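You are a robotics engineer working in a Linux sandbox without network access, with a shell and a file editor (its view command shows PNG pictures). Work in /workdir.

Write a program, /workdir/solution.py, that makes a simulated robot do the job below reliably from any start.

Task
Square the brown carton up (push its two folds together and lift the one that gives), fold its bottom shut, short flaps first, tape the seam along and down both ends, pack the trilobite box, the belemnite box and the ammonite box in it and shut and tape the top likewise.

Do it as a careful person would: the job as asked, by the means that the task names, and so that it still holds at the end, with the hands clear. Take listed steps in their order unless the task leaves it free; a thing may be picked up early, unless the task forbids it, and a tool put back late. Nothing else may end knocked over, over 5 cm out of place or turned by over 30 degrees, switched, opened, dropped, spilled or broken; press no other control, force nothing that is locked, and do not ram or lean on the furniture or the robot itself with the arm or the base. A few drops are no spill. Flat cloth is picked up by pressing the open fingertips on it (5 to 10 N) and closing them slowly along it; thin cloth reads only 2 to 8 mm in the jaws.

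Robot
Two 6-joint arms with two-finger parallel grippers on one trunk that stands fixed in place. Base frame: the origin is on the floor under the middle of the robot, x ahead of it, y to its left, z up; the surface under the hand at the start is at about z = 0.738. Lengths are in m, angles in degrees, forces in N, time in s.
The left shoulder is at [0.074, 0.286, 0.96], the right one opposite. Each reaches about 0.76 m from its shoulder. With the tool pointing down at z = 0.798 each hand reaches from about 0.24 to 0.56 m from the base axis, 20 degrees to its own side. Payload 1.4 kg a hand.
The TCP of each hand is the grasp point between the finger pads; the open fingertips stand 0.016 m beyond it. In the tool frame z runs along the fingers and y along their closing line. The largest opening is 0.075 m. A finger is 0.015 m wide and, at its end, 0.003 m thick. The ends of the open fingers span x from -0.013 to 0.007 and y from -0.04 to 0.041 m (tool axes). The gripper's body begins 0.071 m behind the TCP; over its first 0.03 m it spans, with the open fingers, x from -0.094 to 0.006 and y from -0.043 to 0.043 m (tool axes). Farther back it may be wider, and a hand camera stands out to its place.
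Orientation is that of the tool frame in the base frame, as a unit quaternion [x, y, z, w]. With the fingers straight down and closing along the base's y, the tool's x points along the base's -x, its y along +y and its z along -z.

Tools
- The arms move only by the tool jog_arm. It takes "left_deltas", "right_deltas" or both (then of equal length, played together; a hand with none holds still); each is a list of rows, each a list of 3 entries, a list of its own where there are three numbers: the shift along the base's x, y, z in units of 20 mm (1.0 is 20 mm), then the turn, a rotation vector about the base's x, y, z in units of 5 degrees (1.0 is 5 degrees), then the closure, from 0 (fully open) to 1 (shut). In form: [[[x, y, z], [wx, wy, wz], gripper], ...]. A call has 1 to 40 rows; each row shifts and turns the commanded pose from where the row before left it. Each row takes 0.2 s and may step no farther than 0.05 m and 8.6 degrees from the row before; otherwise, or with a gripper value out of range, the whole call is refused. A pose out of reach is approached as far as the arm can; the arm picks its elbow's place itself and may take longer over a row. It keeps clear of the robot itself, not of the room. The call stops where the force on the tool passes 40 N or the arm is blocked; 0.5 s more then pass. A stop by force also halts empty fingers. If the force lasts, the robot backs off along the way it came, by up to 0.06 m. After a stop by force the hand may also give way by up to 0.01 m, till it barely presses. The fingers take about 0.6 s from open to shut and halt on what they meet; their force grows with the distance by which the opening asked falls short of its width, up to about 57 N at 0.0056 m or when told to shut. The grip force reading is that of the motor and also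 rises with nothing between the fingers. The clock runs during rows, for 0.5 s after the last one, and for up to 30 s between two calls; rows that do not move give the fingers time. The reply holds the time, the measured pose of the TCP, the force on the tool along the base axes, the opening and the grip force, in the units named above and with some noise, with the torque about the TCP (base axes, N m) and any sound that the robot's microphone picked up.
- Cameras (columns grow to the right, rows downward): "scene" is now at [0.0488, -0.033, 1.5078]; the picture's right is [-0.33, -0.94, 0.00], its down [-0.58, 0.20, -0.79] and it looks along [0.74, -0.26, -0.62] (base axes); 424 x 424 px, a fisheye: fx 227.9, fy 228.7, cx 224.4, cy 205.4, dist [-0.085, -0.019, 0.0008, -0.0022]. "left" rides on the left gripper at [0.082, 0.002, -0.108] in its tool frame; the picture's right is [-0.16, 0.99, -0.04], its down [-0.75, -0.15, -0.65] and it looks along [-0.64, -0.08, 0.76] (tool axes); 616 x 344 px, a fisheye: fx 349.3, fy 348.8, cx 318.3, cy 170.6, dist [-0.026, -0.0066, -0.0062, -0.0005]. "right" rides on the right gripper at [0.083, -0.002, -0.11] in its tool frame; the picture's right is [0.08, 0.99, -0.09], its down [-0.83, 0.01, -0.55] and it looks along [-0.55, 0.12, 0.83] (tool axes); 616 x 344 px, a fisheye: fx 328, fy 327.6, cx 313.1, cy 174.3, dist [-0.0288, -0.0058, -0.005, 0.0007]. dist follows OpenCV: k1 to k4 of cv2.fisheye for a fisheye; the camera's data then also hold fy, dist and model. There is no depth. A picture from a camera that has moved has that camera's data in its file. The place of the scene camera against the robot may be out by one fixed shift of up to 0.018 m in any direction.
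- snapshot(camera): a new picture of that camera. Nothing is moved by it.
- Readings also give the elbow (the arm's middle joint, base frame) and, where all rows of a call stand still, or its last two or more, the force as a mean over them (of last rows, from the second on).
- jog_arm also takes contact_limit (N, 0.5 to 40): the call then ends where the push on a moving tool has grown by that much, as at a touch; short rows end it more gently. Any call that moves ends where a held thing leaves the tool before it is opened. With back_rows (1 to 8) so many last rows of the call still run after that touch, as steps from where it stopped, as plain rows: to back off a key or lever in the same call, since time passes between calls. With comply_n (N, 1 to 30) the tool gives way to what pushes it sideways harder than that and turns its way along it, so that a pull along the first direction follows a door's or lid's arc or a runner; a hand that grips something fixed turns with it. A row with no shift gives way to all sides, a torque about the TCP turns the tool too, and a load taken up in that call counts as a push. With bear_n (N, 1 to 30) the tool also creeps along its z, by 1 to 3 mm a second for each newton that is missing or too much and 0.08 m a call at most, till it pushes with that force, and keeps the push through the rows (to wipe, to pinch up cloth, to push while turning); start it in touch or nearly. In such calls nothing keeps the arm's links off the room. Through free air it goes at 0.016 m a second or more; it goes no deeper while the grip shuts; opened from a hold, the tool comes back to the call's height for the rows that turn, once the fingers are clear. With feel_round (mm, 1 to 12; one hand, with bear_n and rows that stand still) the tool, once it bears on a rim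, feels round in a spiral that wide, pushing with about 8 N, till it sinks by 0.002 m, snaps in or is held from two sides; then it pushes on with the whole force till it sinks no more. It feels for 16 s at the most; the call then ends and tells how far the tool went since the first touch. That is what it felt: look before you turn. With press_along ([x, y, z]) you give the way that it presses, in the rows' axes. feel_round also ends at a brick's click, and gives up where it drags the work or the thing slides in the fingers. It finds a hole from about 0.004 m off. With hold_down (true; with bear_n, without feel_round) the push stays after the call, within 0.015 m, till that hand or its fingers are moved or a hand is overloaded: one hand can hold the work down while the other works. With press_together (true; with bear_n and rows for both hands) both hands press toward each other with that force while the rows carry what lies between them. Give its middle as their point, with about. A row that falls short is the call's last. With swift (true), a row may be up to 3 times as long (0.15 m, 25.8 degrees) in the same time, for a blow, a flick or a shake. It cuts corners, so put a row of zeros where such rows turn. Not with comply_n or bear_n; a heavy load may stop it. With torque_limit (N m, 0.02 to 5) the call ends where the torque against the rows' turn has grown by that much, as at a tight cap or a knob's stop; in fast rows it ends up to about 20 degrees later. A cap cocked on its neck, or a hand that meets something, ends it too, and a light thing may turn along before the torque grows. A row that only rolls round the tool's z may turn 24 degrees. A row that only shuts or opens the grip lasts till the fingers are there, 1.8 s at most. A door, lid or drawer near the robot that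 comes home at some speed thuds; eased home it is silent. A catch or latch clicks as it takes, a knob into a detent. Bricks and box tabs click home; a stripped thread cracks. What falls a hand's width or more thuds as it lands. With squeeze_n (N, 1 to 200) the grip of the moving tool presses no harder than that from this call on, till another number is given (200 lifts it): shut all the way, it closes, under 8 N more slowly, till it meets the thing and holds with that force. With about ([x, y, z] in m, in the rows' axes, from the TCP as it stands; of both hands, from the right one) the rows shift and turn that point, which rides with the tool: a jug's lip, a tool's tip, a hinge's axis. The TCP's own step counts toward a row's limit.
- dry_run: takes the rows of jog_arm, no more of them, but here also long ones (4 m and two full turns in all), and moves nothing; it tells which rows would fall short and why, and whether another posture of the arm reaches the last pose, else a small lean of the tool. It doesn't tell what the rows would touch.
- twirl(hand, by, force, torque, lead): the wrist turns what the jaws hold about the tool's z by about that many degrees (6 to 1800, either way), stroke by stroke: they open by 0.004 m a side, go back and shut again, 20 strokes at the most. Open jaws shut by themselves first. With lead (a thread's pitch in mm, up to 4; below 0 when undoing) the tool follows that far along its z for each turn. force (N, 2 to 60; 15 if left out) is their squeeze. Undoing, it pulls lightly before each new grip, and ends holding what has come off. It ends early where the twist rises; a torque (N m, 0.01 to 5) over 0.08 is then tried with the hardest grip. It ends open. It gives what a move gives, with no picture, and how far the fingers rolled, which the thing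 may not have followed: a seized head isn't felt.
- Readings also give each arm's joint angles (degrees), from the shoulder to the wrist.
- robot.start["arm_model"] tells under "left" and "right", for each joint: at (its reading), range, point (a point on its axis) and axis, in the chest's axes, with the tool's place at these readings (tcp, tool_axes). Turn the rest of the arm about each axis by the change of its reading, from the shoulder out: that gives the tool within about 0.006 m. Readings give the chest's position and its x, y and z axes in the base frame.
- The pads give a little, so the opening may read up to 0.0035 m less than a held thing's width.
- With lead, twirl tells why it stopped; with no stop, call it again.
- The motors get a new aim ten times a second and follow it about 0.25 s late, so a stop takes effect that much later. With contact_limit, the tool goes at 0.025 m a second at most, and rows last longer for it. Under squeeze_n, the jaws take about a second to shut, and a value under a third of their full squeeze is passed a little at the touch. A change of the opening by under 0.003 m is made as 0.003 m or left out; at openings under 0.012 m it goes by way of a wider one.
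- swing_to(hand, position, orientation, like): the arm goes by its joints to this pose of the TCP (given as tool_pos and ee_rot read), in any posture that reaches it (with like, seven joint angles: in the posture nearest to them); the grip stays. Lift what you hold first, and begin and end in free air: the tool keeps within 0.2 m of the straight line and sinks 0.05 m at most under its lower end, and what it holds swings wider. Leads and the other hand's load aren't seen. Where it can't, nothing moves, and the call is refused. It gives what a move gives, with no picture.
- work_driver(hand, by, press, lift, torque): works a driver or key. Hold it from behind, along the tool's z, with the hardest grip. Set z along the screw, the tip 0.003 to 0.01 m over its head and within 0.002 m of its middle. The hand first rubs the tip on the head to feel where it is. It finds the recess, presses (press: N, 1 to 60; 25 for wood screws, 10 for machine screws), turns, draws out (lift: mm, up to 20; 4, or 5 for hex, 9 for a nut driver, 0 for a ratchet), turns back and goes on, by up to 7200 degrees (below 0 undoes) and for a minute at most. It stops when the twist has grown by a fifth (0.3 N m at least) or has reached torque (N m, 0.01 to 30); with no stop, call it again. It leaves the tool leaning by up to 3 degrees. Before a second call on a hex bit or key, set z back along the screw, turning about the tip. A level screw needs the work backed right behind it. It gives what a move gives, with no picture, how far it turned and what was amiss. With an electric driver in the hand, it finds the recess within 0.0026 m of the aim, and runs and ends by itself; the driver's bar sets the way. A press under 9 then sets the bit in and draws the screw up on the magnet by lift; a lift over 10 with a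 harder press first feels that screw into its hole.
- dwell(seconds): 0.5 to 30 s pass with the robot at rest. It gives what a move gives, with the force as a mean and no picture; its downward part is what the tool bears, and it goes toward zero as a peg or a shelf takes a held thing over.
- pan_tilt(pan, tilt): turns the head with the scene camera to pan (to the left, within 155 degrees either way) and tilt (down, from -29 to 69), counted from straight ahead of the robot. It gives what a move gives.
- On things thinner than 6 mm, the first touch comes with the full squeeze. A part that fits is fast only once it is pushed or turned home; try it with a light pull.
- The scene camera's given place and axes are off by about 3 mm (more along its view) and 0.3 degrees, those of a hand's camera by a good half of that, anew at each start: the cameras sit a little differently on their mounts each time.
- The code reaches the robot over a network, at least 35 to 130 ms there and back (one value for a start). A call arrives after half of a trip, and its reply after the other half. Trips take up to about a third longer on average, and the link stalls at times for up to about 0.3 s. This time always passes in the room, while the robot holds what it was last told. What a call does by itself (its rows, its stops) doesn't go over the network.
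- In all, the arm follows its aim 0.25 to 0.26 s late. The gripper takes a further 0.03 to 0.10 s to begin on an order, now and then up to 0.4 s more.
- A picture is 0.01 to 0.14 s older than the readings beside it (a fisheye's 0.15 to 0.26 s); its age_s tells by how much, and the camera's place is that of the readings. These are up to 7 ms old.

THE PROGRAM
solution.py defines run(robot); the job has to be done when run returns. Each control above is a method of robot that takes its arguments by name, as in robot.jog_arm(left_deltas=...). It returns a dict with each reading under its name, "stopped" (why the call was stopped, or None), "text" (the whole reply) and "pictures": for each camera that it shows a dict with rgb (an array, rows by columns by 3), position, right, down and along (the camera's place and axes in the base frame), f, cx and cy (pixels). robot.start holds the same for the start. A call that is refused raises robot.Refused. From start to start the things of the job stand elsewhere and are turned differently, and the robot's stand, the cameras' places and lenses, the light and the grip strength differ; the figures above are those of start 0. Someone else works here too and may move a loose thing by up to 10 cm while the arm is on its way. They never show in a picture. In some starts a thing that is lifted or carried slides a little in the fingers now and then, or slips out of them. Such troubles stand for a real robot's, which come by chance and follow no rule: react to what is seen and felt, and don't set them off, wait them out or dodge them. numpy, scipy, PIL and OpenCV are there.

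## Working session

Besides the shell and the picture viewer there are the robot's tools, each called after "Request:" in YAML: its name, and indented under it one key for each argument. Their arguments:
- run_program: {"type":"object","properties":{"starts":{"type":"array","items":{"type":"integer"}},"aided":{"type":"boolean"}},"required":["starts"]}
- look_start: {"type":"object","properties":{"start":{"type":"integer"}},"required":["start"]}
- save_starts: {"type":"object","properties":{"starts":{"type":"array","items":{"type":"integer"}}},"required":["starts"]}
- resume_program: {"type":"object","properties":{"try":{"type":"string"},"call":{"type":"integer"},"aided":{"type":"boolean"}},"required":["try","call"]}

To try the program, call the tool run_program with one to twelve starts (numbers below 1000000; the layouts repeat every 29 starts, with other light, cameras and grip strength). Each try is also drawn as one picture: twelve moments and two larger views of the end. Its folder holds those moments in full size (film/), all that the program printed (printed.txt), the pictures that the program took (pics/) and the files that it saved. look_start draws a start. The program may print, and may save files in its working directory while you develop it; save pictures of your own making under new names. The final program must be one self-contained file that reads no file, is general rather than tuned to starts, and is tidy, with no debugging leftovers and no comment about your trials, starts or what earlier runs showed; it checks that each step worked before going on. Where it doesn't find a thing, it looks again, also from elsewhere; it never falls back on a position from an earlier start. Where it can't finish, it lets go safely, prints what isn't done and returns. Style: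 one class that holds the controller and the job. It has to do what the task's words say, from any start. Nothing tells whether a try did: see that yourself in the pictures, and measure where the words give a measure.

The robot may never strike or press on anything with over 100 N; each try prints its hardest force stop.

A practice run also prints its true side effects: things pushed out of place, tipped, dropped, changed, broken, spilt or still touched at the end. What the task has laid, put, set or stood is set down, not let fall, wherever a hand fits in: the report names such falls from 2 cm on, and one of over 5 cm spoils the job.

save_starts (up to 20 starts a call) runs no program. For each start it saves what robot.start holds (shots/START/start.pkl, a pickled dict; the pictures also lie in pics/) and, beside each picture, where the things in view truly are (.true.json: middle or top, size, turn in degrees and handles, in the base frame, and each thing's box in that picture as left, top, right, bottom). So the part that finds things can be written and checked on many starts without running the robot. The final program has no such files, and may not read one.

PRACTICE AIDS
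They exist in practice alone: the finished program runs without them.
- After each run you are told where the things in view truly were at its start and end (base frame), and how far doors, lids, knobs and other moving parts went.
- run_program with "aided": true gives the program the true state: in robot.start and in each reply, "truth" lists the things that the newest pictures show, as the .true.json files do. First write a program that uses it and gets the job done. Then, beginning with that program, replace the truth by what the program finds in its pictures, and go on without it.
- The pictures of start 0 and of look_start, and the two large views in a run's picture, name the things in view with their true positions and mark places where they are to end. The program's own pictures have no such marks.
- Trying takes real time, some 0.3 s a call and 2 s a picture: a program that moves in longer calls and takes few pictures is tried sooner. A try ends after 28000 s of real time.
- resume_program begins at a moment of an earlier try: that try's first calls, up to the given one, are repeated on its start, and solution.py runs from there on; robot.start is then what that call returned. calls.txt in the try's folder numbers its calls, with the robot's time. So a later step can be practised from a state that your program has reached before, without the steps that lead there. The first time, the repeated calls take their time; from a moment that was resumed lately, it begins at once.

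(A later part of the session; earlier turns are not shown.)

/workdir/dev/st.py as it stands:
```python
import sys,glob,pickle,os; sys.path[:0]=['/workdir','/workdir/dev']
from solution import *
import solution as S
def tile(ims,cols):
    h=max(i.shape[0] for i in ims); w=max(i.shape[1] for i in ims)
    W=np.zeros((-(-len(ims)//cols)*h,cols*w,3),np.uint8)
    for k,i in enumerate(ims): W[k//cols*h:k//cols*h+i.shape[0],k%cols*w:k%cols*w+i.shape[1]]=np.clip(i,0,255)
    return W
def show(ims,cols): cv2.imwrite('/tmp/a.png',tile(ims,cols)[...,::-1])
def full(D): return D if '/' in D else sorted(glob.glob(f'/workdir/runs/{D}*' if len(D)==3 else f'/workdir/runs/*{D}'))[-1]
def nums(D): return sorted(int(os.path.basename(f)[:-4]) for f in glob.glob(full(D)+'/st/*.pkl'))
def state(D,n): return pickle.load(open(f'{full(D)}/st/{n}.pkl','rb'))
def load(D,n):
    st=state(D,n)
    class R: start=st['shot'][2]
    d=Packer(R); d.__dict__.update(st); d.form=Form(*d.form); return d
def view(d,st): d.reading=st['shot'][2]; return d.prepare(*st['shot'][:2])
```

```bash
cd /workdir; cat src/q_pack.py
```

```text
    # ------------------------------------------------------------------ the boxes

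    def hold_ease(self, hand, name, holds):
        """The ease of these holds on a box and of lifting it."""
        ease = np.min([self.ease(hand, *box_pose(holds, above),
                                 touch=("table", "board", *self.boxes), opening=0.056, **{name: []})
                       for above in (0, 0.065)], 0)
        return np.minimum(ease, 0.3 + ease / 4) - np.abs(holds[..., 4]) / 70

    def slot(self):
        """The pose in which the next box is set down in the carton."""
        along, tilt = self.slots[0]
        lid = at(self.carton, -0.015, along, 2 * CARD + BOX_HEIGHT + abs(tilt) / 3000)
        return box_pose(np.r_[lid, self.carton[3], tilt, HOLDS[STRAIGHT][0, 5:]])

    def free_places(self, name):
        """Places between the arms where a box can stand, on the felt or within the board's rim."""
        places = grid(np.arange(0.23, 0.55, 0.02), np.arange(-0.14, 0.17, 0.02), [self.table], range(0, 180, 20))
        outline, (middle, axes, half) = CORNERS[1::2] * [0.04, 0.025, 0.01], self.obstacles["board"][0]
        places = np.vstack([places, [[*(middle + along * axes[:, 1])[:2], self.table, heading(axes[:, 0]) + turn]
                                     for along, turn in grid(np.arange(-0.095, 0.1, 0.01), (0, 70, 90, 110))]])
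        within = (half - np.abs((at_all(places, outline) - middle) @ axes))[..., :2].min((1, 2)) > 0.014
        outline = np.vstack([outline, border(0.04, 0.025, 0.01, 3)])
        things, felt = self.room(places, outline, name, "board")
        free = (things > 0.017) & (within | (felt > 0.015) & (self.room(places, outline, name)[0] > 0.018))
        return (places + np.outer(BOX_HEIGHT + BOARD_HEIGHT * within, [0, 0, 1, 0]))[free]

    def plan_box(self, name):
        """The hand and its hold for a box; and a hold on the table, if the right hand can't take it as it has to go in."""
        holds = HOLDS + np.r_[self.boxes[name], 0, 0, 0]
        takes = {hand: self.hold_ease(hand, name, holds) for hand in SIDE}
        straight = takes["right"] - 9 * ~STRAIGHT
        options = [(straight.max() + 0.1, "right", holds[straight.argmax()], None)]
        places = self.free_places(name)[:, None] @ np.eye(4, 7)
        if straight.max() > 0.12 or not len(places):
            return options[0]
        onward = self.hold_ease("right", name, places + HOLDS[STRAIGHT]).max(1)
        fair = np.nonzero(onward > onward.max() - 0.3)[0]
        places, onward = (values[fair[::len(fair) // 250 + 1]] for values in (places, onward))
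        for hand in SIDE:
            picks = np.repeat(np.argsort(-takes[hand])[:8], 2)
            puts = places + HOLDS[picks] * [0, 0, 0, 0, 0, 1, 1] + np.arange(len(picks))[:, None] % 2 * [0, 0, 0, 180, 0, 0, 0]
            ease = np.broadcast_arrays(takes[hand][picks], self.hold_ease(hand, name, puts), onward[:, None])
            ease = np.min(ease, 0) + sum(ease) / 20 - np.linalg.norm((places - holds[0])[..., :2], axis=-1) / 4
            where, pick = np.unravel_index(ease.argmax(), ease.shape)
            options.append((ease.max(), hand, holds[picks[pick]], puts[where, pick]))
        return max(options, key=lambda option: option[0])

    def find_box(self, name):
        """Look for a box from the head, with the arms out of the way, and then the carton too."""
        for out, nearer in ((45, 0), (80, 0), (80, 0.07)):
            if nearer:
                self.shove(self.spot - [nearer, 0, 0, 0])
            self.rest(*SIDE, out=out)
            view = self.look()
            self.track(view)
            found = self.spot_boxes(view, np.array([0.45, -0.1, self.table + BOX_HEIGHT]), 0.55, 0.0015)
            for other in set(found) & set(self.boxes):
                lid = found[other]
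                if box_distance(lid[:3] - 0.03 * Z, self.obstacles["board"][0]) < 0:
                    lid[:3] = ground(view, project(view, lid[:3]), lid[2] + BOARD_HEIGHT)
                self.set_box(other, lid)
            around = self.on_table(view, self.places(0.008, [0], IDEAL + [0, 0.1, 0, 0], 0.42))
            place = found[name] if name in found else self.spot_fallen_box(view, name, around)
            if place is not None:
                return self.set_box(name, place)
        raise Trouble(f"the {name} box isn't to be seen")

    def topple(self, name, hand):
        """With the open fingers about its top, tip a box that stands on its end over, to the side with more room."""
        place = self.boxes[name]
        ends = np.array([[*at(place, 0, side, 0)[:2], self.table, place[3] + 90] for side in (-0.06, 0.06)])
        end = least(ends, -np.min(self.room(ends, border(0.04, 0.025, 0.01), name, "board"), 0))
        self.nudge(hand, (end - place)[:3] * [1.1, 1.1, 0], step=0.008)
        self.nudge(hand, 0.04 * Z)
        self.set_box(name, end + [0, 0, BOX_HEIGHT, 0])

    def take_box(self, name, hand, hold, within):
        """Look at a box from close by and pick it up, if it is so near where it was thought; False if that didn't work."""
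        (p, axes), self.closure[hand] = box_pose(hold, 0.065), 0.0
        backs = p - np.linspace(0.08, 0, 5)[:, None] * axes[:, 2] * [1, 1, 0]
        self.travel({hand: (least(backs, lack(self.ease(hand, backs, axes), 0.2)), axes)})
        view = self.look(hand)
        place = self.spot_boxes(view, hold[:3], 0.08, 0.0007).get(name)
        if place is None:
            place = self.spot_fallen_box(view, name, self.places(0.005, [0], hold, 0.06))
        if place is None:
            raise Slip(f"the {name} box is gone")
        place[3] = hold[3] + wrap(place[3] - hold[3], 180)
        self.set_box(name, place)
        if apart(place - hold[:4]) > within:
            return False
        hold, self.closure[hand] = np.r_[place, hold[4:]], 1 - 0.066 / OPENING
        self.move(hand, box_pose(hold, 0.027))
        self.settle(hand, within=0.002, tries=2)
        self.move(hand, box_pose(hold), step=0.01)
        if place[2] > self.table + 0.06:
            self.topple(name, hand)
            return False
        balls = np.c_[at(place, grid([-0.024, 0.024], [-0.009, 0.009], [-0.018])), [0.018] * 4]
        if not self.pick_up(hand, name, (0.03, 0.058), BOX_WEIGHT, balls[:, :3].mean(0), balls, 25):
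            return False
        self.nudge(hand, 0.05 * Z, step=0.015)
        return True

    def stow(self, name):
        """Set the box in the right hand down in the carton; the near flap passes between the hand and its camera."""
        for aside, to_floor in ((0, True), (0, True), (0.008, True), (-0.008, True), (0, False), (0, False)):
            axes = frame(self.carton)[1]
            inward = axes @ [0.007, -0.5 * self.slots[0][0], 0]
            p, own = self.slot()
            self.travel({"right": (p + inward + 0.185 * Z, own)})
            if self.track() > 0.015:
                continue
            p, own = self.slot()
            way = [(p + aside * axes[:, 1] + share * inward + height * Z, own)
                   for share, height in ((1, 0.175), (0.5, 0.11), (0, 0.04))]
            self.move("right", way[0])
            self.settle("right", within=0.003, tries=2)
            self.move("right", *way[1:], step=0.02)
            if self.miss("right")[2] < 0.012:
                self.settle("right", within=0.003, tries=2)
                if self.lower(0.022) and self.lower(0.018) or not to_floor:
                    self.let_go("right", self.width("right") + 0.007)
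                    self.move("right", (self.aimed("right", TIP)[0] - 0.025 * own[:, 2], own), *way[1::-1], step=0.02)
                    return
            self.move("right", *way[::-1], step=0.02)
        raise Trouble(f"the {name} box doesn't go into the carton")

    def lower(self, by):
        """Lower the right hand; False if it is held up."""
        self.nudge("right", -by * Z, -Z, step=0.008)
        return self.miss("right")[2] < 0.012

    def look_inside(self, name):
        """Look into the carton with the right hand's camera, from several angles: how far along it a box lies, or None."""
        self.track()
        floor, self.closure["right"] = grid(np.arange(-0.055, 0.066, 0.002), np.arange(-0.096, 0.097, 0.002), [0.045]), 0.0
        for along, pitch in ((-0.035, 14), (-0.05, 24), (-0.01, 10)):
            p = at(self.carton, 0, along, UPRIGHT + FLAP + 0.04)
            self.travel({"right": (p, self.stance("right", [p], squeeze_axes(1, self.carton[3] + 90, pitch, 0))[0])})
            view = self.look("right")
            image = np.dstack([np.log(cv2.GaussianBlur(view["rgb"], (0, 0), 1.5) + 2), view["clear"]])
            inside, walls = (sample(image, project(view, at(self.carton, spots)))
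                             for spots in (floor, border(0.066, 0.096, 0.06, 15)))
            card = np.median(walls[walls[:, 3] > walls[:, 3].max() - 0.01], 0)
            painted = ((inside - card)[:, :3] @ SHADED[name] > 1) & (inside[:, 3] > 0.99)
            self.note("inside", painted.mean().item())
            if painted.mean() > 0.018:
                return floor[painted, 1].mean()
        return None

    def pack(self, name):
        """Set a box down in the carton, by way of the table if need be, and see that it is there."""
        self.shove(self.spot, 0.035)
        for attempt in range(14):
            ease, hand, hold, relay = self.plan_box(name)
            for aside in (0.05, 0.09):
                if ease < 0:
                    self.shove(self.choose_spot(hold, np.linalg.norm(self.spot[:2] - hold[:2]) + aside))
                    ease, hand, hold, relay = self.plan_box(name)
            self.rest(MATE[hand])
            with suppress(Slip):
                if not self.take_box(name, hand, hold, 0.02 + 0.004 * attempt):
                    continue
                if relay is not None:
                    self.put_down(hand, *box_pose(relay), TIP)
                    self.set_box(name, relay[:4])
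                    continue
                self.stow(name)
            if hand == "left":
                self.rest(hand)
            along = self.look_inside(name)
            if along is not None:
                self.slots.remove(min(self.slots, key=lambda slot: abs(slot[0] - along)))
                del self.boxes[name]
                return
            self.find_box(name)
        raise Trouble(f"the {name} box can't be packed")

    def peek(self, camera="scene"):
        pass

    def note(self, *what):
        pass

    # ------------------------------------------------------------------ the job

    def steps(self):
        def shutting(side):
            return [(f"folding the {side}", self.fold_flaps), (f"taping the {side} from one end", self.tape_first_end),
                    (f"taping the {side} from the other end", partial(self.tape_end, 90))]

        return [("finding the things", self.survey), ("making room", self.make_room), ("squaring the carton up", self.square_up),
                ("turning its bottom up", self.stand_up), *shutting("bottom"),
                ("tipping the carton over", self.lay_down), ("standing it upright", self.stand_up),
                *[(f"packing the {name} box", partial(self.pack, name)) for name in SPECIMENS],
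                *shutting("top"), ("putting the tape gun back", lambda: self.carry_gun(self.gun_home))]

    def withdraw(self):
        """Put back what is held, let go of the carton and take the hands away."""
        for hand in SIDE:
            with suppress(Trouble, self.robot.Refused):
                self.nudge(hand, TCP)
                if hand in self.taken:
                    self.put_down(hand, *self.taken[hand][2])
                else:
                    self.jaws(hand, max(self.width(hand), 0.03))
                    self.nudge(hand, 0.02 * Z - 0.04 * self.aim[hand][1][:, 2])
                self.rest(hand)

    def work(self):
        """Do the steps in turn. After trouble, take the hands away, look again and take the step up anew."""
        steps, troubles = self.steps(), []
        while steps and len(troubles) < 3:
            try:
                if troubles and self.spot is not None:
                    self.track()
                steps[0][1]()
                steps, troubles = steps[1:], []
            except (Trouble, self.robot.Refused) as trouble:
                troubles.append(trouble)
            if troubles or not steps:
                self.withdraw()
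        if steps:
            print(f"Stopped: {troubles[0]}. Not done: {', '.join(name for name, _ in steps)}.")


def run(robot):
    Packer(robot).work()
```

```bash
cd /workdir; dev/sum 127; dev/lr 127_start500044 240 300
```

```text
127_start500036 L18 t1008 [48 76 88 136 175 233 242 243 292 333 377 425 462 519 DONE] err  flanks=11 stands=1 picks=7
    184:seen mv38 q0.97 ; tape17/0.31; 471:seen mv30 q0.93 
127_start500037 L19 t973 [48 77 89 142 179 239 251 263 290 317 359 408 448 506 DONE] err  flanks=10 picks=4 shut_fal:sta-10
    183:seen mv29 q0.90 ; tape17/0.06; 386:bend_long<shut_far reach; 452:seen mv28 q0.93 ; 457:seen mv34 q0.95 
127_start500038 L20 t981 [48 76 88 136 176 236 245 257 301 346 392 440 477 535 DONE] err  flanks=9 picks=6
    185:seen mv78 q0.83 
127_start500039 L21 t761 [48 77 89 137 176 235 244 245 318 419] err  flanks=10 stands=1 shorts=2 longs=2 strips=2 picks=7 put_dowr:car-16 packr:lea-151 stowr:lea-13 workr:lea-9
    185:seen mv29 q0.93 ; 290:seen mv109 q0.94 ; 298:seen mv76 q0.94 ; 305:seen mv63 q0.67 ; TROUBLE the trilobite box doesn't go into the carton; 322:seen mv32 q0.83 ; 360:seen mv177 q0.74 ; 390:seen mv92 q0.89 ; 398:seen mv35 q0.91 ; TROUBLE the trilobite box doesn't go into the carton; 418:travel<rest reach; TROUBLE the carton is out of reach
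127_start500040 L22 t1010 [48 81 93 141 182 242 251 263 303 344 387 436 481 549 DONE] err  flanks=12 picks=6
    186:seen mv41 q0.96 
127_start500041 L23 t978 [48 82 94 142 179 242 251 252 301 343 385 433 470 526 DONE] err  flanks=11 stands=1 picks=6
    52:seen mv27 q0.97 ; 183:seen mv48 q0.96 
127_start500042 L24 t1104 [47 75 87 135 210 271 280 292 320 362 433 481 524 581 DONE] err  flanks=9 strips=5 picks=6
    tape17/0.09; 219:seen mv31 q0.96 ; 391:take_box<pack STOP  row 1 (right hand): the held thing left the tool; the commanded ; 396:seen mv0 q0.40 ; 533:seen mv37 q0.90 
127_start500043 L25 t986 [48 114 126 184 222 282 291 292 327 357 404 452 492 552 DONE] err  flanks=13 2priseF=2 stands=1 picks=4
    124:seen mv29 q0.94 ; 226:seen mv47 q0.93 ; 501:seen mv33 q0.82 
127_start500044 L26 t1014 [48 81 93 141 181 256 265 277 325 404 495 561] err  flanks=17 shorts=2 longs=2 strips=2 picks=8 flankr:car-24
    185:seen mv44 q0.97 ; 190:seen mv83 q0.97 ; 195:seen mv101 q0.97 ; 326:seen mv59 q0.78 ; 326:travel<flank STOP  row 15 (right hand): the held thing left the tool; the commanded; 335:seen mv55 q0.94 ; 357:settle<stow STOP  row 8 (right hand): the force on the tool passed its limit at 42; 366:settle<stow STOP  row 8 (right hand): the force on the tool passed its limit at 44; 375:settle<stow STOP  row 8 (right hand): the force on the tool passed its limit at 42; 390:settle<stow STOP  row 8 (right hand): the force on the tool passed its limit at 41; 396:jaws<let_go STOP  row 6 (right hand): the held thing left the tool; the commanded ; ...; TROUBLE the ammonite box doesn't go into the carton; TROUBLE the ammonite box doesn't go into the carton
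127_start500045 L27 t949 [48 76 88 136 174 232 241 242 288 329 369 417 454 508 DONE] err  flanks=10 stands=1 picks=6
    178:seen mv30 q0.53 
127_start500046 L28 t1039 [48 82 94 142 183 244 253 265 311 354 398 446 483 541 DONE] err  flanks=10 picks=6
    192:seen mv30 q0.97 
127_start500047 L0 t1002 [47 84 96 144 186 250 259 273 317 360 401 449 487 547 DONE] err  flanks=10 picks=6
    264:jaws<stand_up STOP  row 5 (right hand): the held thing left the tool; the commanded 
241 t457 roll<tape_top r [495,-286,909] e[2,-2,-1] F[0,0,-7] w22 heard:rip
242 t460 roll<tape_top r [457,-186,909] e[-3,4,-1] F[0,1,-8] w22 heard:rip, rip
243 t462 roll<tape_top r [487,-240,1029] e[10,-1,5] w22 heard:snap
245 t471 travel<put_down r [436,-654,785] e[-2,-3,2] w22 
246 t473 put_down<put_gun r [433,-656,762] e[-2,-3,4] w22 
247 t474 let_go<put_down r [433,-653,741] e[-5,-2,-2] w22 
248 t475 jaws<let_go r [432,-651,740] e[-6,0,-3] w66 
249 t476 put_down<put_gun r [438,-657,833] e[0,-6,0] w66 
! lay_strip True 0.8s
251 t486 travel<is_taped r [535,-368,971] e[0,-1,-3] w75 
 note [0.528,0.598,0.578,0.587,0.598,0.601,0.727,0.752,0.722,0.721,0.718,0.684,0.713,0.707,0.684,0.699,0.687]
254 t489 release_flaps<tape_end l [443,-157,904] e[-2,-3,7] w45 
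255 t490 release_flaps<tape_end l [445,-157,974] e[0,-4,6] w45 
== 7 tipping the carton over call 256
 note left 1
 note right 0.582
257 t495 travel<flank l [394,-82,876] e[-4,3,-3] | r [480,-332,877] e[-3,0,-3] 
 seen [465,-199] 20 moved 2 q0.96 
259 t498 hug<lay_down l [403,-106,844] e[-3,3,2] F[7,-15,-5] | r [471,-302,833] e[-6,2,-8] F[-3,8,2] 
260 t500 hug<lay_down l [388,-115,891] e[15,6,3] F[0,-9,0] | r [441,-316,887] e[-3,0,-2] F[-3,9,1] 
262 t506 hug<lay_down l [460,-59,825] e[-3,4,-3] | r [553,-306,830] e[1,-1,1] 
263 t510 travel<rest l [280,457,992] e[-2,2,2] | r [279,-456,991] e[-2,-1,1] 
 seen [486,-185] 16 moved 17 q0.93 
! is_open False 
 seen [486,-185] 16 moved 1 q0.94 
 seen [528,-177] 16 moved 43 q0.97 
== 8 standing it upright call 265
! plan_stand (0.406 right ([418,-168,882] z[0.7,0.56,-0.44]x[-0.55,0.82,0.16]) [450,-210,732,10]) 1.2s
266 t513 travel<rest l [276,456,991] e[-5,1,1] 
267 t518 travel<stand_up r [382,-174,866] e[-6,0,-8] w41 
 seen [528,-178] 16 moved 0 q0.96 
269 t519 stand_up<work r [419,-169,881] e[1,-1,-1] w41 
270 t522 jaws<stand_up r [424,-168,885] e[5,0,4] w15 
271 t524 stand_up<work r [425,-164,932] e[-4,-1,-4] w3 
272 t530 stand_up<work r [506,-161,882] e[0,-1,-1] w3 
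273 t531 jaws<stand_up r [506,-161,880] e[0,-1,-4] w30 
274 t532 stand_up<work r [506,-158,913] e[0,-1,-6] w30 
275 t536 travel<rest r [280,-455,990] e[-1,0,0] w30 
 seen [449,-208] 11 moved 3 q0.98 
! is_open True 
== 9 packing the trilobite box call 277
! plan_box (-0.0968 left [538,13,776,-37,0,-29,0] [350,-60,768,0,0,-29,0]) 
! choose_spot [440,-260,732,10] 
278 t541 travel<flank l [417,-78,835] e[-7,2,-4] | r [473,-334,837] e[-1,2,-3] 
 seen [449,-208] 11 moved 1 q0.98 
280 t544 hug l [423,-100,800] e[-5,6,-1] F[2,-8,-2] | r [467,-313,796] e[-1,-3,-6] F[-1,6,1] 
281 t547 hug l [417,-132,836] e[0,0,2] | r [463,-390,834] e[0,-2,-1] 
 seen [441,-260] 13 moved 4 q0.97 
! plan_box (0.591 left [538,13,776,-37,0,-29,0] [390,-60,768,0,0,-29,0]) 
283 t550 travel<rest r [281,-454,991] e[0,0,1] 
284 t554 travel<take_box l [492,49,821] e[-3,2,-5] w75 
287 t557 take_box l [512,34,781] e[-6,2,-7] w65 
289 t559 take_box l [513,35,760] e[-5,3,0] w65 
292 t562 jaws<pick_up l [518,32,759] e[1,1,-1] w45 NEAR {'l:trilobite': -52}
293 t564 take_box l [516,33,808] e[-1,1,-3] w45 
294 t567 travel<put_down l [369,-59,792] e[-5,1,-1] w45 
295 t568 put_down l [370,-60,754] e[-4,0,2] w45 
296 t569 let_go<put_down l [371,-61,754] e[-3,-1,2] w45 
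297 t570 jaws<let_go l [368,-59,752] e[-6,1,-1] w66 
298 t572 put_down l [373,-65,846] e[-1,-5,3] w66 
! plan_box (0.65 right [390,-60,768,0,0,-5,0] None) 
299 t576 travel<rest l [278,459,992] e[-3,4,2] w66 
300 t580 travel<take_box r [361,-62,815] e[-6,-2,-3] w75 
```

```bash
cd /workdir; dev/lr 127_start500044 300 345; cat dev/pic.py; ls runs/127_start500044/pics | tr '\n' ' '
```

```text
300 t580 travel<take_box r [361,-62,815] e[-6,-2,-3] w75 
303 t583 take_box r [374,-66,776] e[-5,-6,-4] w66 
306 t586 take_box r [376,-60,752] e[-3,0,-1] w66 
309 t589 jaws<pick_up r [379,-59,753] e[0,1,0] w45 NEAR {'r:trilobite': -44}
310 t590 take_box r [378,-60,800] e[-1,0,-3] w45 
311 t594 travel<stow r [421,-297,949] e[-3,0,-3] w45 
 seen [441,-261] 13 moved 1 q0.98 
313 t595 stow r [424,-299,943] e[-1,-1,1] w45 
314 t597 stow r [420,-329,808] e[-4,-2,1] w45 
316 t599 lower<stow r [419,-325,782] e[-5,1,-3] F[0,0,0] w45 
317 t600 lower<stow r [420,-325,769] e[-5,1,2] F[0,-1,-2] w45 
318 t601 let_go<stow r [420,-326,769] e[-5,1,2] w45 
319 t603 jaws<let_go r [420,-327,770] e[-4,0,3] w52 
320 t606 stow r [427,-297,942] e[2,1,0] w52 
 seen [441,-261] 13 moved 0 q0.96 
322 t610 travel<look_inside r [447,-294,936] e[-2,1,0] w75 
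 note inside 0.0624
== 10 packing the belemnite box call 325
326 t616 travel<flank l [401,-135,839] e[-10,-1,0] | r [469,-388,848] e[-2,0,8] w3 
 seen [425,-308] 35 moved 59 q0.78 
 STOP row 15 (right hand): the held thing left the tool; the commanded pose is now the measured one 
 SWING 329 left None
 SWING 330 right None
330 t623 travel<flank l [339,-193,830] e[-11,9,-9] | r [497,-414,841] e[-3,1,2] NEAR {'r:carton': -24}
 SWING 331 left None
332 t625 travel<flank l [341,-197,874] e[3,-4,4] 
 SWING 333 right None
334 t627 travel<flank r [500,-416,880] e[3,-2,-1] 
335 t628 travel<flank l [349,-197,835] e[-1,4,-5] | r [503,-417,843] e[3,-2,4] 
 seen [385,-313] 9 moved 55 q0.94 
337 t631 travel<flank l [364,-180,833] e[-1,4,-7] | r [402,-442,838] e[-3,0,-1] 
 seen [385,-312] 9 moved 1 q0.96 
339 t634 hug l [368,-205,803] e[-1,5,2] F[2,-9,-2] | r [401,-418,796] e[1,-4,-6] F[-1,7,1] 
340 t639 hug l [429,-83,836] e[1,-2,1] | r [473,-342,828] e[1,-3,-6] 
 seen [448,-209] 15 moved 7 q0.96 
! plan_box (0.65 right [366,47,776,-34,0,-5,0] None) 
342 t643 travel<rest l [280,456,991] e[-1,1,1] 
343 t649 travel<take_box r [341,61,824] e[-6,1,-2] w75 
"""pic.py RUN n n .. : saved pictures"""
from st import *
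I=[]
for a in sys.argv[1:]:
    if '_' in a: D=glob.glob(f'/workdir/runs/{a}*')[0]; continue
    f=glob.glob(f'{D}/v{[n for n in nums(D) if n>=int(a)][0]:03d}_*.png')[0]; im=cv2.imread(f)[...,::-1]; print(f[-14:],end=' ')
    I.append(cv2.resize(im[60:360,50:410],None,fx=1.3,fy=1.3,interpolation=cv2.INTER_CUBIC) if 'scene' in f else cv2.resize(im,None,fx=.76,fy=.76))
show(I,min(len(I),3))
000_left.json 000_left.png 000_right.json 000_right.png 000_scene.json 000_scene.png 004_scene.json 004_scene.png 008_left.json 008_left.png 012_left.json 012_left.png 015_left.json 015_left.png 019_left.json 019_left.png 025_right.json 025_right.png 028_right.json 028_right.png 032_right.json 032_right.png 036_right.json 036_right.png 039_scene.json 039_scene.png 043_right.json 043_right.png 060_right.json 060_right.png 061_scene.json 061_scene.png 064_scene.json 064_scene.png 068_scene.json 068_scene.png 070_scene.json 070_scene.png 073_scene.json 073_scene.png 075_scene.json 075_scene.png 099_scene.json 099_scene.png 100_scene.json 100_scene.png 104_scene.json 104_scene.png 113_scene.json 113_scene.png 114_scene.json 114_scene.png 117_scene.json 117_scene.png 120_scene.json 120_scene.png 122_scene.json 122_scene.png 124_scene.json 124_scene.png 127_scene.json 127_scene.png 130_scene.json 130_scene.png 132_scene.json 132_scene.png 134_scene.json 134_scene.png 147_scene.json 147_scene.png 149_scene.json 149_scene.png 159_scene.json 159_scene.png 164_scene.json 164_scene.png 167_right.json 167_right.png 176_scene.json 176_scene.png 182_scene.json 182_scene.png 184_scene.json 184_scene.png 187_scene.json 187_scene.png 194_right.json 194_right.png 203_right.json 203_right.png 207_scene.json 207_scene.png 209_scene.json 209_scene.png 212_scene.json 212_scene.png 214_scene.json 214_scene.png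 217_scene.json 217_scene.png 219_scene.json 219_scene.png 222_scene.json 222_scene.png 224_scene.json 224_scene.png 227_scene.json 227_scene.png 229_scene.json 229_scene.png 232_scene.json 232_scene.png 234_scene.json 234_scene.png 237_scene.json 237_scene.png 240_scene.json 240_scene.png 245_right.json 245_right.png 254_scene.json 254_scene.png 258_scene.json 258_scene.png 260_scene.json 260_scene.png 263_scene.json 263_scene.png 271_right.json 271_right.png 281_right.json 281_right.png 284_scene.json 284_scene.png 286_scene.json 286_scene.png 289_scene.json 289_scene.png 292_scene.json 292_scene.png 293_scene.json 293_scene.png 296_scene.json 296_scene.png 304_scene.json 304_scene.png 305_scene.json 305_scene.png 307_scene.json 307_scene.png 310_scene.json 310_scene.png 314_left.json 314_left.png 331_right.json 331_right.png 341_scene.json 341_scene.png 350_scene.json 350_scene.png 353_right.json 353_right.png 354_scene.json 354_scene.png 356_scene.json 356_scene.png 365_scene.json 365_scene.png 367_scene.json 367_scene.png 370_scene.json 370_scene.png 374_right.json 374_right.png 384_scene.json 384_scene.png 393_scene.json 393_scene.png 402_scene.json 402_scene.png 411_scene.json 411_scene.png 417_scene.json 417_scene.png 429_scene.json 429_scene.png 432_right.json 432_right.png 433_scene.json 433_scene.png 437_left.json 437_left.png 453_right.json 453_right.png 464_scene.json 464_scene.png 475_scene.json 475_scene.png 485_scene.json 485_scene.png 495_scene.json 495_scene.png 503_scene.json 503_scene.png 509_scene.json 509_scene.png 525_scene.json 525_scene.png 529_right.json 529_right.png 538_scene.json 538_scene.png 547_scene.json 547_scene.png 553_scene.json 553_scene.png 564_scene.json 564_scene.png 569_scene.json 569_scene.png 575_scene.json 575_scene.png 591_scene.json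 591_scene.png 595_right.json 595_right.png 605_scene.json 605_scene.png 610_scene.json 610_scene.png 615_scene.json 615_scene.png 621_scene.json 621_scene.png 627_scene.json 627_scene.png 633_scene.json 633_scene.png 
```

```bash
cd /workdir; dev/py dev/pic.py 127_start500044 321 323 326 335 337 341; dev/lr 127_start500044 345 410; cat src/m_motion.py
```

```text
v321_scene.png v324_right.png v327_scene.png v336_scene.png v338_scene.png v341_scene.png 346 t651 take_box r [352,54,785] e[2,-3,-2] w66 
349 t654 take_box r [348,57,762] e[-2,0,1] w66 
352 t658 jaws<pick_up r [350,56,760] e[0,0,0] w45 NEAR {'r:belemnite': -44}
353 t659 take_box r [350,57,807] e[0,0,-3] w45 
354 t663 travel<stow r [415,-185,949] e[-2,0,-3] w45 
 seen [450,-212] 16 moved 3 q0.96 
356 t664 stow r [416,-185,942] e[-2,2,0] w45 
 STOP row 8 (right hand): the force on the tool passed its limit at 42 N (the readings are from after the stop); the commande 
 SWING 359 left None
 SWING 360 right None
360 t670 stow r [407,-168,889] e[3,-5,82] w50 
361 t671 lower<stow r [407,-168,889] e[0,0,21] F[1,4,-11] w50 
362 t674 stow r [420,-187,949] e[2,1,7] w47 
363 t675 travel<stow r [417,-187,955] e[-1,0,3] w47 
 seen [450,-212] 16 moved 0 q0.96 
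365 t676 stow r [416,-187,946] e[-2,0,4] w47 
 STOP row 8 (right hand): the force on the tool passed its limit at 44 N (the readings are from after the stop); the commande 
 SWING 368 left None
 SWING 369 right None
369 t681 stow r [407,-174,888] e[3,-12,81] w49 
370 t682 lower<stow r [407,-174,888] e[0,0,21] F[1,4,-11] w49 
371 t685 stow r [421,-187,948] e[3,1,5] w46 
372 t686 travel<stow r [416,-187,955] e[-1,0,3] w46 
 seen [450,-212] 16 moved 0 q0.96 
374 t687 stow r [415,-178,946] e[0,2,4] w46 
 STOP row 8 (right hand): the force on the tool passed its limit at 42 N (the readings are from after the stop); the commande 
 SWING 377 left None
 SWING 378 right None
378 t692 stow r [404,-166,888] e[2,-11,81] w48 
379 t694 lower<stow r [404,-166,888] e[0,0,22] F[1,4,-11] w48 
380 t697 stow r [419,-177,952] e[3,2,10] w46 
381 t698 travel<stow r [417,-185,954] e[-1,2,2] w46 
 seen [450,-212] 16 moved 0 q0.96 
383 t699 stow r [420,-194,945] e[0,1,3] w46 
385 t702 stow r [406,-182,879] e[0,-12,72] w44 
386 t704 stow r [423,-193,947] e[3,2,5] w44 
387 t705 travel<stow r [417,-186,952] e[-1,2,0] w44 
 seen [450,-212] 16 moved 0 q0.96 
389 t706 stow r [415,-186,941] e[-3,1,-1] w44 
 STOP row 8 (right hand): the force on the tool passed its limit at 41 N (the readings are from after the stop); the commande 
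 SWING 392 left None
 SWING 393 right None
393 t711 stow r [407,-176,887] e[3,-13,80] w44 
394 t712 lower<stow r [407,-176,886] e[0,-1,21] F[1,4,-11] w44 
395 t713 let_go<stow r [407,-175,887] e[0,0,22] w44 
396 t714 jaws<let_go r [406,-173,888] e[-1,3,23] w51 
 STOP row 6 (right hand): the held thing left the tool; the commanded pose is now the measured one 
 SWING 398 left None
 SWING 399 right None
399 t718 stow r [414,-180,925] e[-4,7,-17] w51 
 seen [452,-212] 14 moved 2 q0.91 
401 t722 travel<look_inside r [459,-245,932] e[-2,1,-4] w74 
 note inside 0.0578
== 11 packing the ammonite box call 404
! plan_box (0.615 left [461,49,776,77,0,7,0] [390,60,776,0,0,7,0]) 
405 t728 travel<rest r [279,-456,991] e[-2,-1,1] w74 
406 t732 travel<take_box l [461,57,825] e[-2,-2,0] w75 
409 t735 take_box l [452,50,784] e[-7,2,-4] w66 
class Trouble(Exception):
    """A step could not be done."""


class Slip(Trouble):
    """A thing has slipped out of the fingers, or is gone from its place."""


class Packer:
    def __init__(self, robot):
        self.robot = robot
        self.reading = robot.start
        self.offset = {hand: np.zeros(6) for hand in SIDE}
        self.shift = {hand: np.zeros(3) for hand in SIDE}
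        self.load = {hand: (0.0, TCP) for hand in SIDE}
        self.closure = {hand: 0.0 for hand in SIDE}
        self.cargo = {hand: () for hand in SIDE}
        self.bracket = {hand: np.zeros(3) for hand in SIDE}
        self.obstacles = {"stand": BODY}
        self.sight, self.table, self.brown, self.light = np.zeros(3), 0.74, 0.35, 0.6
        self.form = Form("flat", UPENDED, (0, 0, 0, 0), 0.0)
        self.carton = self.gun = self.green = self.felt = self.bare = self.backdrop = None
        self.spot = self.parking = self.gun_home = None
        self.face, self.doubted, self.boxes, self.taken, self.slots = 1, [], {}, {}, list(SLOTS)
        self.sent, self.goal, self.slack, self.aim, self.barred = {}, {}, {}, {}, []
        for hand in SIDE:
            self.resync(hand)

    # ------------------------------------------------------------------ motion

    def call(self, name, **arguments):
        reply = getattr(self.robot, name)(**arguments)
        if "left_tool_pos" in reply:
            self.reading = reply
        return reply

    def joints(self, hand):
        return np.delete(np.array(self.reading[hand + "_joint angles"], float), 2)

    def width(self, hand):
        return self.reading[hand + "_grip_width"]

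    def torques(self, hand, q, push=TCP, point=TIP):
        """Joint torques from the arm's own weight, and from its load and its push at a point of the tool."""
        p, axes, points, hinges = forward(hand, q)
        centres = np.array([points[1:3].mean(0), points[2:4].mean(0), points[4], points[4] + 0.035 * axes[:, 2],
                            p + axes @ [-0.04, 0, -0.09]])
        weights = np.triu(np.ones((6, 6)))[:, 1:] * [12.8, 9.8, 4.4, 3.4, 7.4]
        own = np.cross(weights @ centres - weights.sum(1)[:, None] * points, -Z)
        weight, centre = self.load[hand]
        outer = np.cross(p + axes @ centre - points, -weight * Z) - np.cross(p + axes @ point - points, push)
        return (own * hinges).sum(1), (outer * hinges).sum(1)

    def true_pose(self, hand, q):
        p, axes = forward(hand, q + self.offset[hand] + FLEX * sum(self.torques(hand, q)))[:2]
        return p + self.shift[hand], axes

    def pose(self, hand, point=TCP):
        """Where a point of the tool truly is, and the tool's axes."""
        p, axes = self.true_pose(hand, self.joints(hand))
        return p + axes @ point, axes

    def aimed(self, hand, point=TCP):
        p, axes = self.aim[hand][:2]
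        return p + axes @ point, axes

    def resync(self, hand):
        self.sent[hand] = np.array(self.reading[hand + "_tool_pos"]), from_quaternion(self.reading[hand + "_ee_rot"])
        self.goal[hand], self.slack[hand] = self.joints(hand), np.zeros(6)
        self.aim[hand] = (*self.pose(hand), np.zeros(3), TIP)

    def recover(self, hand):
        """After a stop the commanded pose isn't known: command the pose in which the hand is."""
        self.resync(hand)
        try:
            self.call("swing_to", hand=hand, position=list(self.reading[hand + "_tool_pos"]),
                      orientation=list(self.reading[hand + "_ee_rot"]), like=list(self.reading[hand + "_joint angles"]))
        except self.robot.Refused:
            pass

    def margin(self, hand, p, axes, point=TCP):
        """Degrees left to the nearest joint limit in these poses."""
        return joint_margin(inverse(hand, p - axes @ point - self.shift[hand], axes) - self.offset[hand])

    def balls(self, hand, p, axes, opening):
        centres, radii = arm_balls(hand, p - self.shift[hand], axes, opening, self.cargo[hand])
        return centres + self.shift[hand], radii

    def gaps(self, hand, p, axes, opening=0.0, other=False, touch=(), close=3, **instead):
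        """The arm's room in these poses to the obstacles and the other arm. The fingertips may come closer, and touch some."""
        centres, radii = self.balls(hand, p, axes, opening)
        worth = np.clip(0.12 / np.linalg.norm(centres - (p + axes @ TIP)[..., None, :], axis=-1), 1, close)
        room = {}
        for name, boxes in {**self.obstacles, **instead}.items():
            if boxes:
                gaps = (np.min([box_distance(centres, box) for box in boxes], 0) - radii) * worth
                room[name] = gaps[..., 8 * (name in touch):].min(-1)
        if other:
            theirs, sizes = self.balls(MATE[hand], *other[:2], self.width(MATE[hand]))
            apart = (centres ** 2).sum(-1)[..., None] - 2 * centres @ theirs.T + (theirs ** 2).sum(-1)
            room["arm"] = (np.sqrt(np.abs(apart)) - radii[:, None] - sizes).min((-1, -2))
        return room

    def ease(self, hand, p, axes, point=TIP, touch=("table", "carton"), **more):
        """How comfortable poses are: below 0 they can't be taken, at 1 there is room to spare."""
        p = p - axes @ point
        axes = np.broadcast_to(axes, p.shape + (3,))
        ease = np.minimum(self.margin(hand, p, axes) / 15, 1)
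        able = ease > -0.5
        if able.any():
            room = np.min(list(self.gaps(hand, p[able], axes[able], touch=touch, **more).values()), 0)
            ease[able] = np.minimum(ease[able], room / 0.025)
        ease[~able] -= 5
        for position, turn in self.barred:
            ease -= 0.4 * (np.linalg.norm(p - position, axis=-1) < 0.09) * ((axes * turn).sum((-1, -2)) > 2.97)
        return ease

    def stance(self, hand, positions, liked, point=TIP, **more):
        """The tool axes, near those that are liked, in which all these positions are easiest; and that ease."""
        ease = self.ease(hand, np.array(positions)[:, None], TILTS @ liked, point, **more).min(0)
        best = np.argmax(np.minimum(ease, 0.25 + ease / 4) - TILTED / 70)
        return TILTS[best] @ liked, ease[best]

    def reachable(self, hand, p, axes, point):
        """The axes, tilted no more than need be, with which a point of the tool gets to a position."""
        for _ in range(25):
            if self.margin(hand, p, axes, point) > 1.5:
                break
            axes = least(NUDGES @ axes, -self.margin(hand, p, NUDGES @ axes, point))
        return axes

    def wanted_joints(self, hand, aim):
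        """The readings that belong to an aim, and how far the motors give under its forces."""
        q = inverse(hand, aim[0] - self.shift[hand], aim[1])
        own, outer = self.torques(hand, q, *aim[2:])
        return q - self.offset[hand] - FLEX * (own + outer), COMPLIANCE * outer

    def bows(self, hand, *ends):
        """Ever wider ways between two poses, by evenly turning joints, as positions and axes."""
        t, top = np.linspace(0, np.pi, 37)[:, None], max(p[2] for p, _ in ends)
        for level, rise, back in BOWS:
            lifted = [np.r_[p[:2], max(p[2], top + level)] for p, _ in ends]
            q0, q1 = (inverse(hand, p - self.shift[hand], end[1]) for p, end in zip(lifted, ends))
            plain, turns = map(np.array, zip(*[forward(hand, q)[:2] for q in q0 + (q1 - q0) * (1 - np.cos(t)) / 2]))
            bow = plain + self.shift[hand] + np.sin(t) * (rise * Z + back * unit((shoulder(hand) - plain) * [1, 1, 0]))
            path = np.vstack([np.linspace(ends[0][0], bow[0], 5, False), bow, np.linspace(bow[-1], ends[1][0], 6)[1:]])
            turns = np.vstack([[ends[0][1]] * 5, turns, [ends[1][1]] * 5])
            yaw, bend = (inverse(hand, path - self.shift[hand], turns) - self.offset[hand]).T[[0, 3]]
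            relief = np.minimum(0.7 * lack(np.max([*bend[[0, -1]], JOINT_HIGH[3] - 10]), bend), 40)
            yield path, rot("z", SIDE[hand] * yaw) @ rot("y", -relief) @ rot("z", -SIDE[hand] * yaw) @ turns

    def route(self, hand, p, axes, other):
        """Aims that lead to a pose in a bow that clears the obstacles."""
        opening, options = max(self.width(hand), (1 - self.closure[hand]) * OPENING), []
        for path, turns in self.bows(hand, self.aim[hand][:2], (p, axes)):
            room = np.array([*self.gaps(hand, path, turns, opening, other, close=1.4).values(),
                             self.margin(hand, path, turns) / 200 + 0.012])
            wanted = np.min([room[:, end, None] + np.linalg.norm(path - path[end], axis=1) / 8 for end in (0, -1)], 0)
            options.append(((np.minimum(wanted, 0.035) - room).max() + len(options) / 4000, path, turns))
            if options[-1][0] < 0.008:
                break
        _, path, turns = min(options, key=lambda option: option[0])
        q = inverse(hand, path - self.shift[hand], turns)
        spins = [np.linalg.norm(turn_of(b @ a.T)) for a, b in zip(turns, turns[1:])]
        rows = np.max([np.linalg.norm(np.diff(path, axis=0), axis=1) * 175, spins, np.abs(np.diff(q, axis=0)).max(1)], 0)
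        rows = np.r_[0, np.cumsum(rows + 1e-6)] / (5 if self.load[hand][0] else 6.7)
        t = np.linspace(0, 1, int(rows[-1]) + 3)[1:]
        q = np.transpose([np.interp((t - np.sin(2 * np.pi * t) / 25) * rows[-1], rows, joint) for joint in q.T])
        return [(p + self.shift[hand], axes, TCP, TIP) for p, axes in (forward(hand, row)[:2] for row in q)]

    def command(self, hand, aim):
        """The pose to send for an aim: past it by what the joints give and by their friction."""
        q, give = self.wanted_joints(hand, aim)
        goal = q - give / max(1, np.abs(give).max() / 18)
        change = goal - self.goal[hand]
        self.slack[hand] += np.minimum(np.abs(change) / 0.25, 1) * (np.sign(change) * FRICTION - self.slack[hand])
        self.goal[hand], self.aim[hand] = goal, aim
        return forward(hand, np.clip(goal + self.slack[hand], JOINT_LOW, JOINT_HIGH))[:2]

    def play(self, paths, **options):
        """Run the hands' aims together; False if the robot stopped short."""
        rows = {hand: [] for hand in paths}
        for i in range(max(map(len, paths.values()))):
            steps = {}
            for hand, path in paths.items():
                p, axes = self.command(hand, path[min(i, len(path) - 1)])
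                steps[hand] = (p - self.sent[hand][0]) / 0.02, turn_of(axes @ self.sent[hand][1].T) / 5
                self.sent[hand] = p, axes
            parts = int(max(max(np.linalg.norm(d) / 2.45, np.linalg.norm(w) / 1.69) for d, w in steps.values())) + 1
            for hand, (d, w) in steps.items():
                rows[hand] += [[(d / parts).tolist(), (w / parts).tolist(), float(self.closure[hand])]] * parts
        for i in range(0, len(rows[hand]), 40):
            reply = self.call("jog_arm", **{hand + "_deltas": rows[hand][i:i + 40] for hand in paths}, **options)
            short = SIDE if reply["stopped"] else paths if any("out of reach" in key for key in reply) else ()
            pressing = {hand: [self.aim[hand]] for hand in short if hand not in paths and self.aim[hand][2].any()}
            for hand in short:
                self.recover(hand)
            if pressing:
                self.play(pressing)
            for hand, (name, width, _) in self.taken.items():
                if self.width(hand) < 0.6 * width or "left the tool" in str(reply["stopped"]):
                    self.let_go(hand, OPENING)
                    raise Slip(f"the {name} slips out of the fingers")
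            if short:
                return False
        return True

    def sweep(self, stops, point=TIP, step=0.03, turn=6.0, **options):
        """Lead a point of each hand's tool straight through its (position, axes[, push]) stops, the hands in step."""
        paths = {hand: [self.aim[hand]] for hand in stops}
        for together in zip(*stops.values()):
            starts = [(p + axes @ point, axes, push) for p, axes, push, _ in (path[-1] for path in paths.values())]
            legs = np.array([[stop[0] - p, turn_of(stop[1] @ axes.T), (stop[2] if len(stop) > 2 else TCP) - push]
                             for stop, (p, axes, push) in zip(together, starts)])
            count = int((np.linalg.norm(legs, axis=-1) / [step, turn, 3]).max() - 1e-6) + 1
            for t in np.arange(1, count + 1) / count:
                for hand, (p, axes, push), (shift, spin, more) in zip(paths, starts, legs * t):
                    axes = self.reachable(hand, p + shift, turn_by(spin) @ axes, point)
                    paths[hand].append((p + shift - axes @ point, axes, push + more, point))
        return self.play({hand: path[1:] for hand, path in paths.items()}, **options)

    def move(self, hand, *stops, **options):
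        return self.sweep({hand: stops}, **options)

    def nudge(self, hand, by, push=TCP, point=TIP, **options):
        p, axes = self.aimed(hand, point)
        return self.move(hand, (p + by, axes, push), point=point, **options)

    def travel(self, goals, point=TIP):
        """Take a point of each hand's tool through free air to a position, with these axes."""
        goals = {hand: (p, self.reachable(hand, p, axes, point)) for hand, (p, axes) in goals.items()}
        for within in (0.018, 0.03, 0.03):
            paths = {hand: self.route(hand, p - axes @ point, axes, len(goals) == 1 and self.aim[MATE[hand]])
                     for hand, (p, axes) in goals.items()}
            if self.play(paths) and all(np.linalg.norm(self.miss(hand)) < within for hand in goals):
                return
            for hand in goals:
                self.recover(hand)
                self.nudge(hand, 0.04 * Z)
        self.barred += goals.values()
        raise Trouble("the arm's way is blocked")

    def rest(self, *hands, out=35):
        """Take hands to the side, out of the scene camera's way."""
        self.travel({hand: (shoulder(hand) + rot("z", -out * SIDE[hand]) @ [0.27, 0, 0.03],
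                            rot("z", -out * SIDE[hand]) @ rot("y", -15) @ DOWN) for hand in hands})

    def jaws(self, hand, opening, **options):
        self.closure[hand] = float(np.clip(1 - opening / OPENING, 0, 1))
        self.play({hand: [self.aim[hand]]}, **options)

    def miss(self, hand, point=TIP):
        return self.pose(hand, point)[0] - self.aimed(hand, point)[0]

    def settle(self, *hands, point=TIP, within=0.0015, tries=3):
        """Work off what friction leaves between aim and pose, in free air."""
        for _ in range(tries):
            late = [hand for hand in hands if np.linalg.norm(self.miss(hand, point)) > within]
            if not late:
                return
            for hand in late:
                error = self.wanted_joints(hand, self.aim[hand])[0] - self.joints(hand)
                slack = self.slack[hand]
                onward = np.where(error * slack > 0, slack + error * [1, 1, 1, 0.6, 0.6, 0.6], np.sign(error) * FRICTION * 0.8)
                self.slack[hand] = np.where(np.abs(error) > [0.1, 0.1, 0.12, 0.2, 0.2, 0.4], np.clip(onward, -3, 3), slack)
            self.play({hand: [self.aim[hand]] for hand in late})
```

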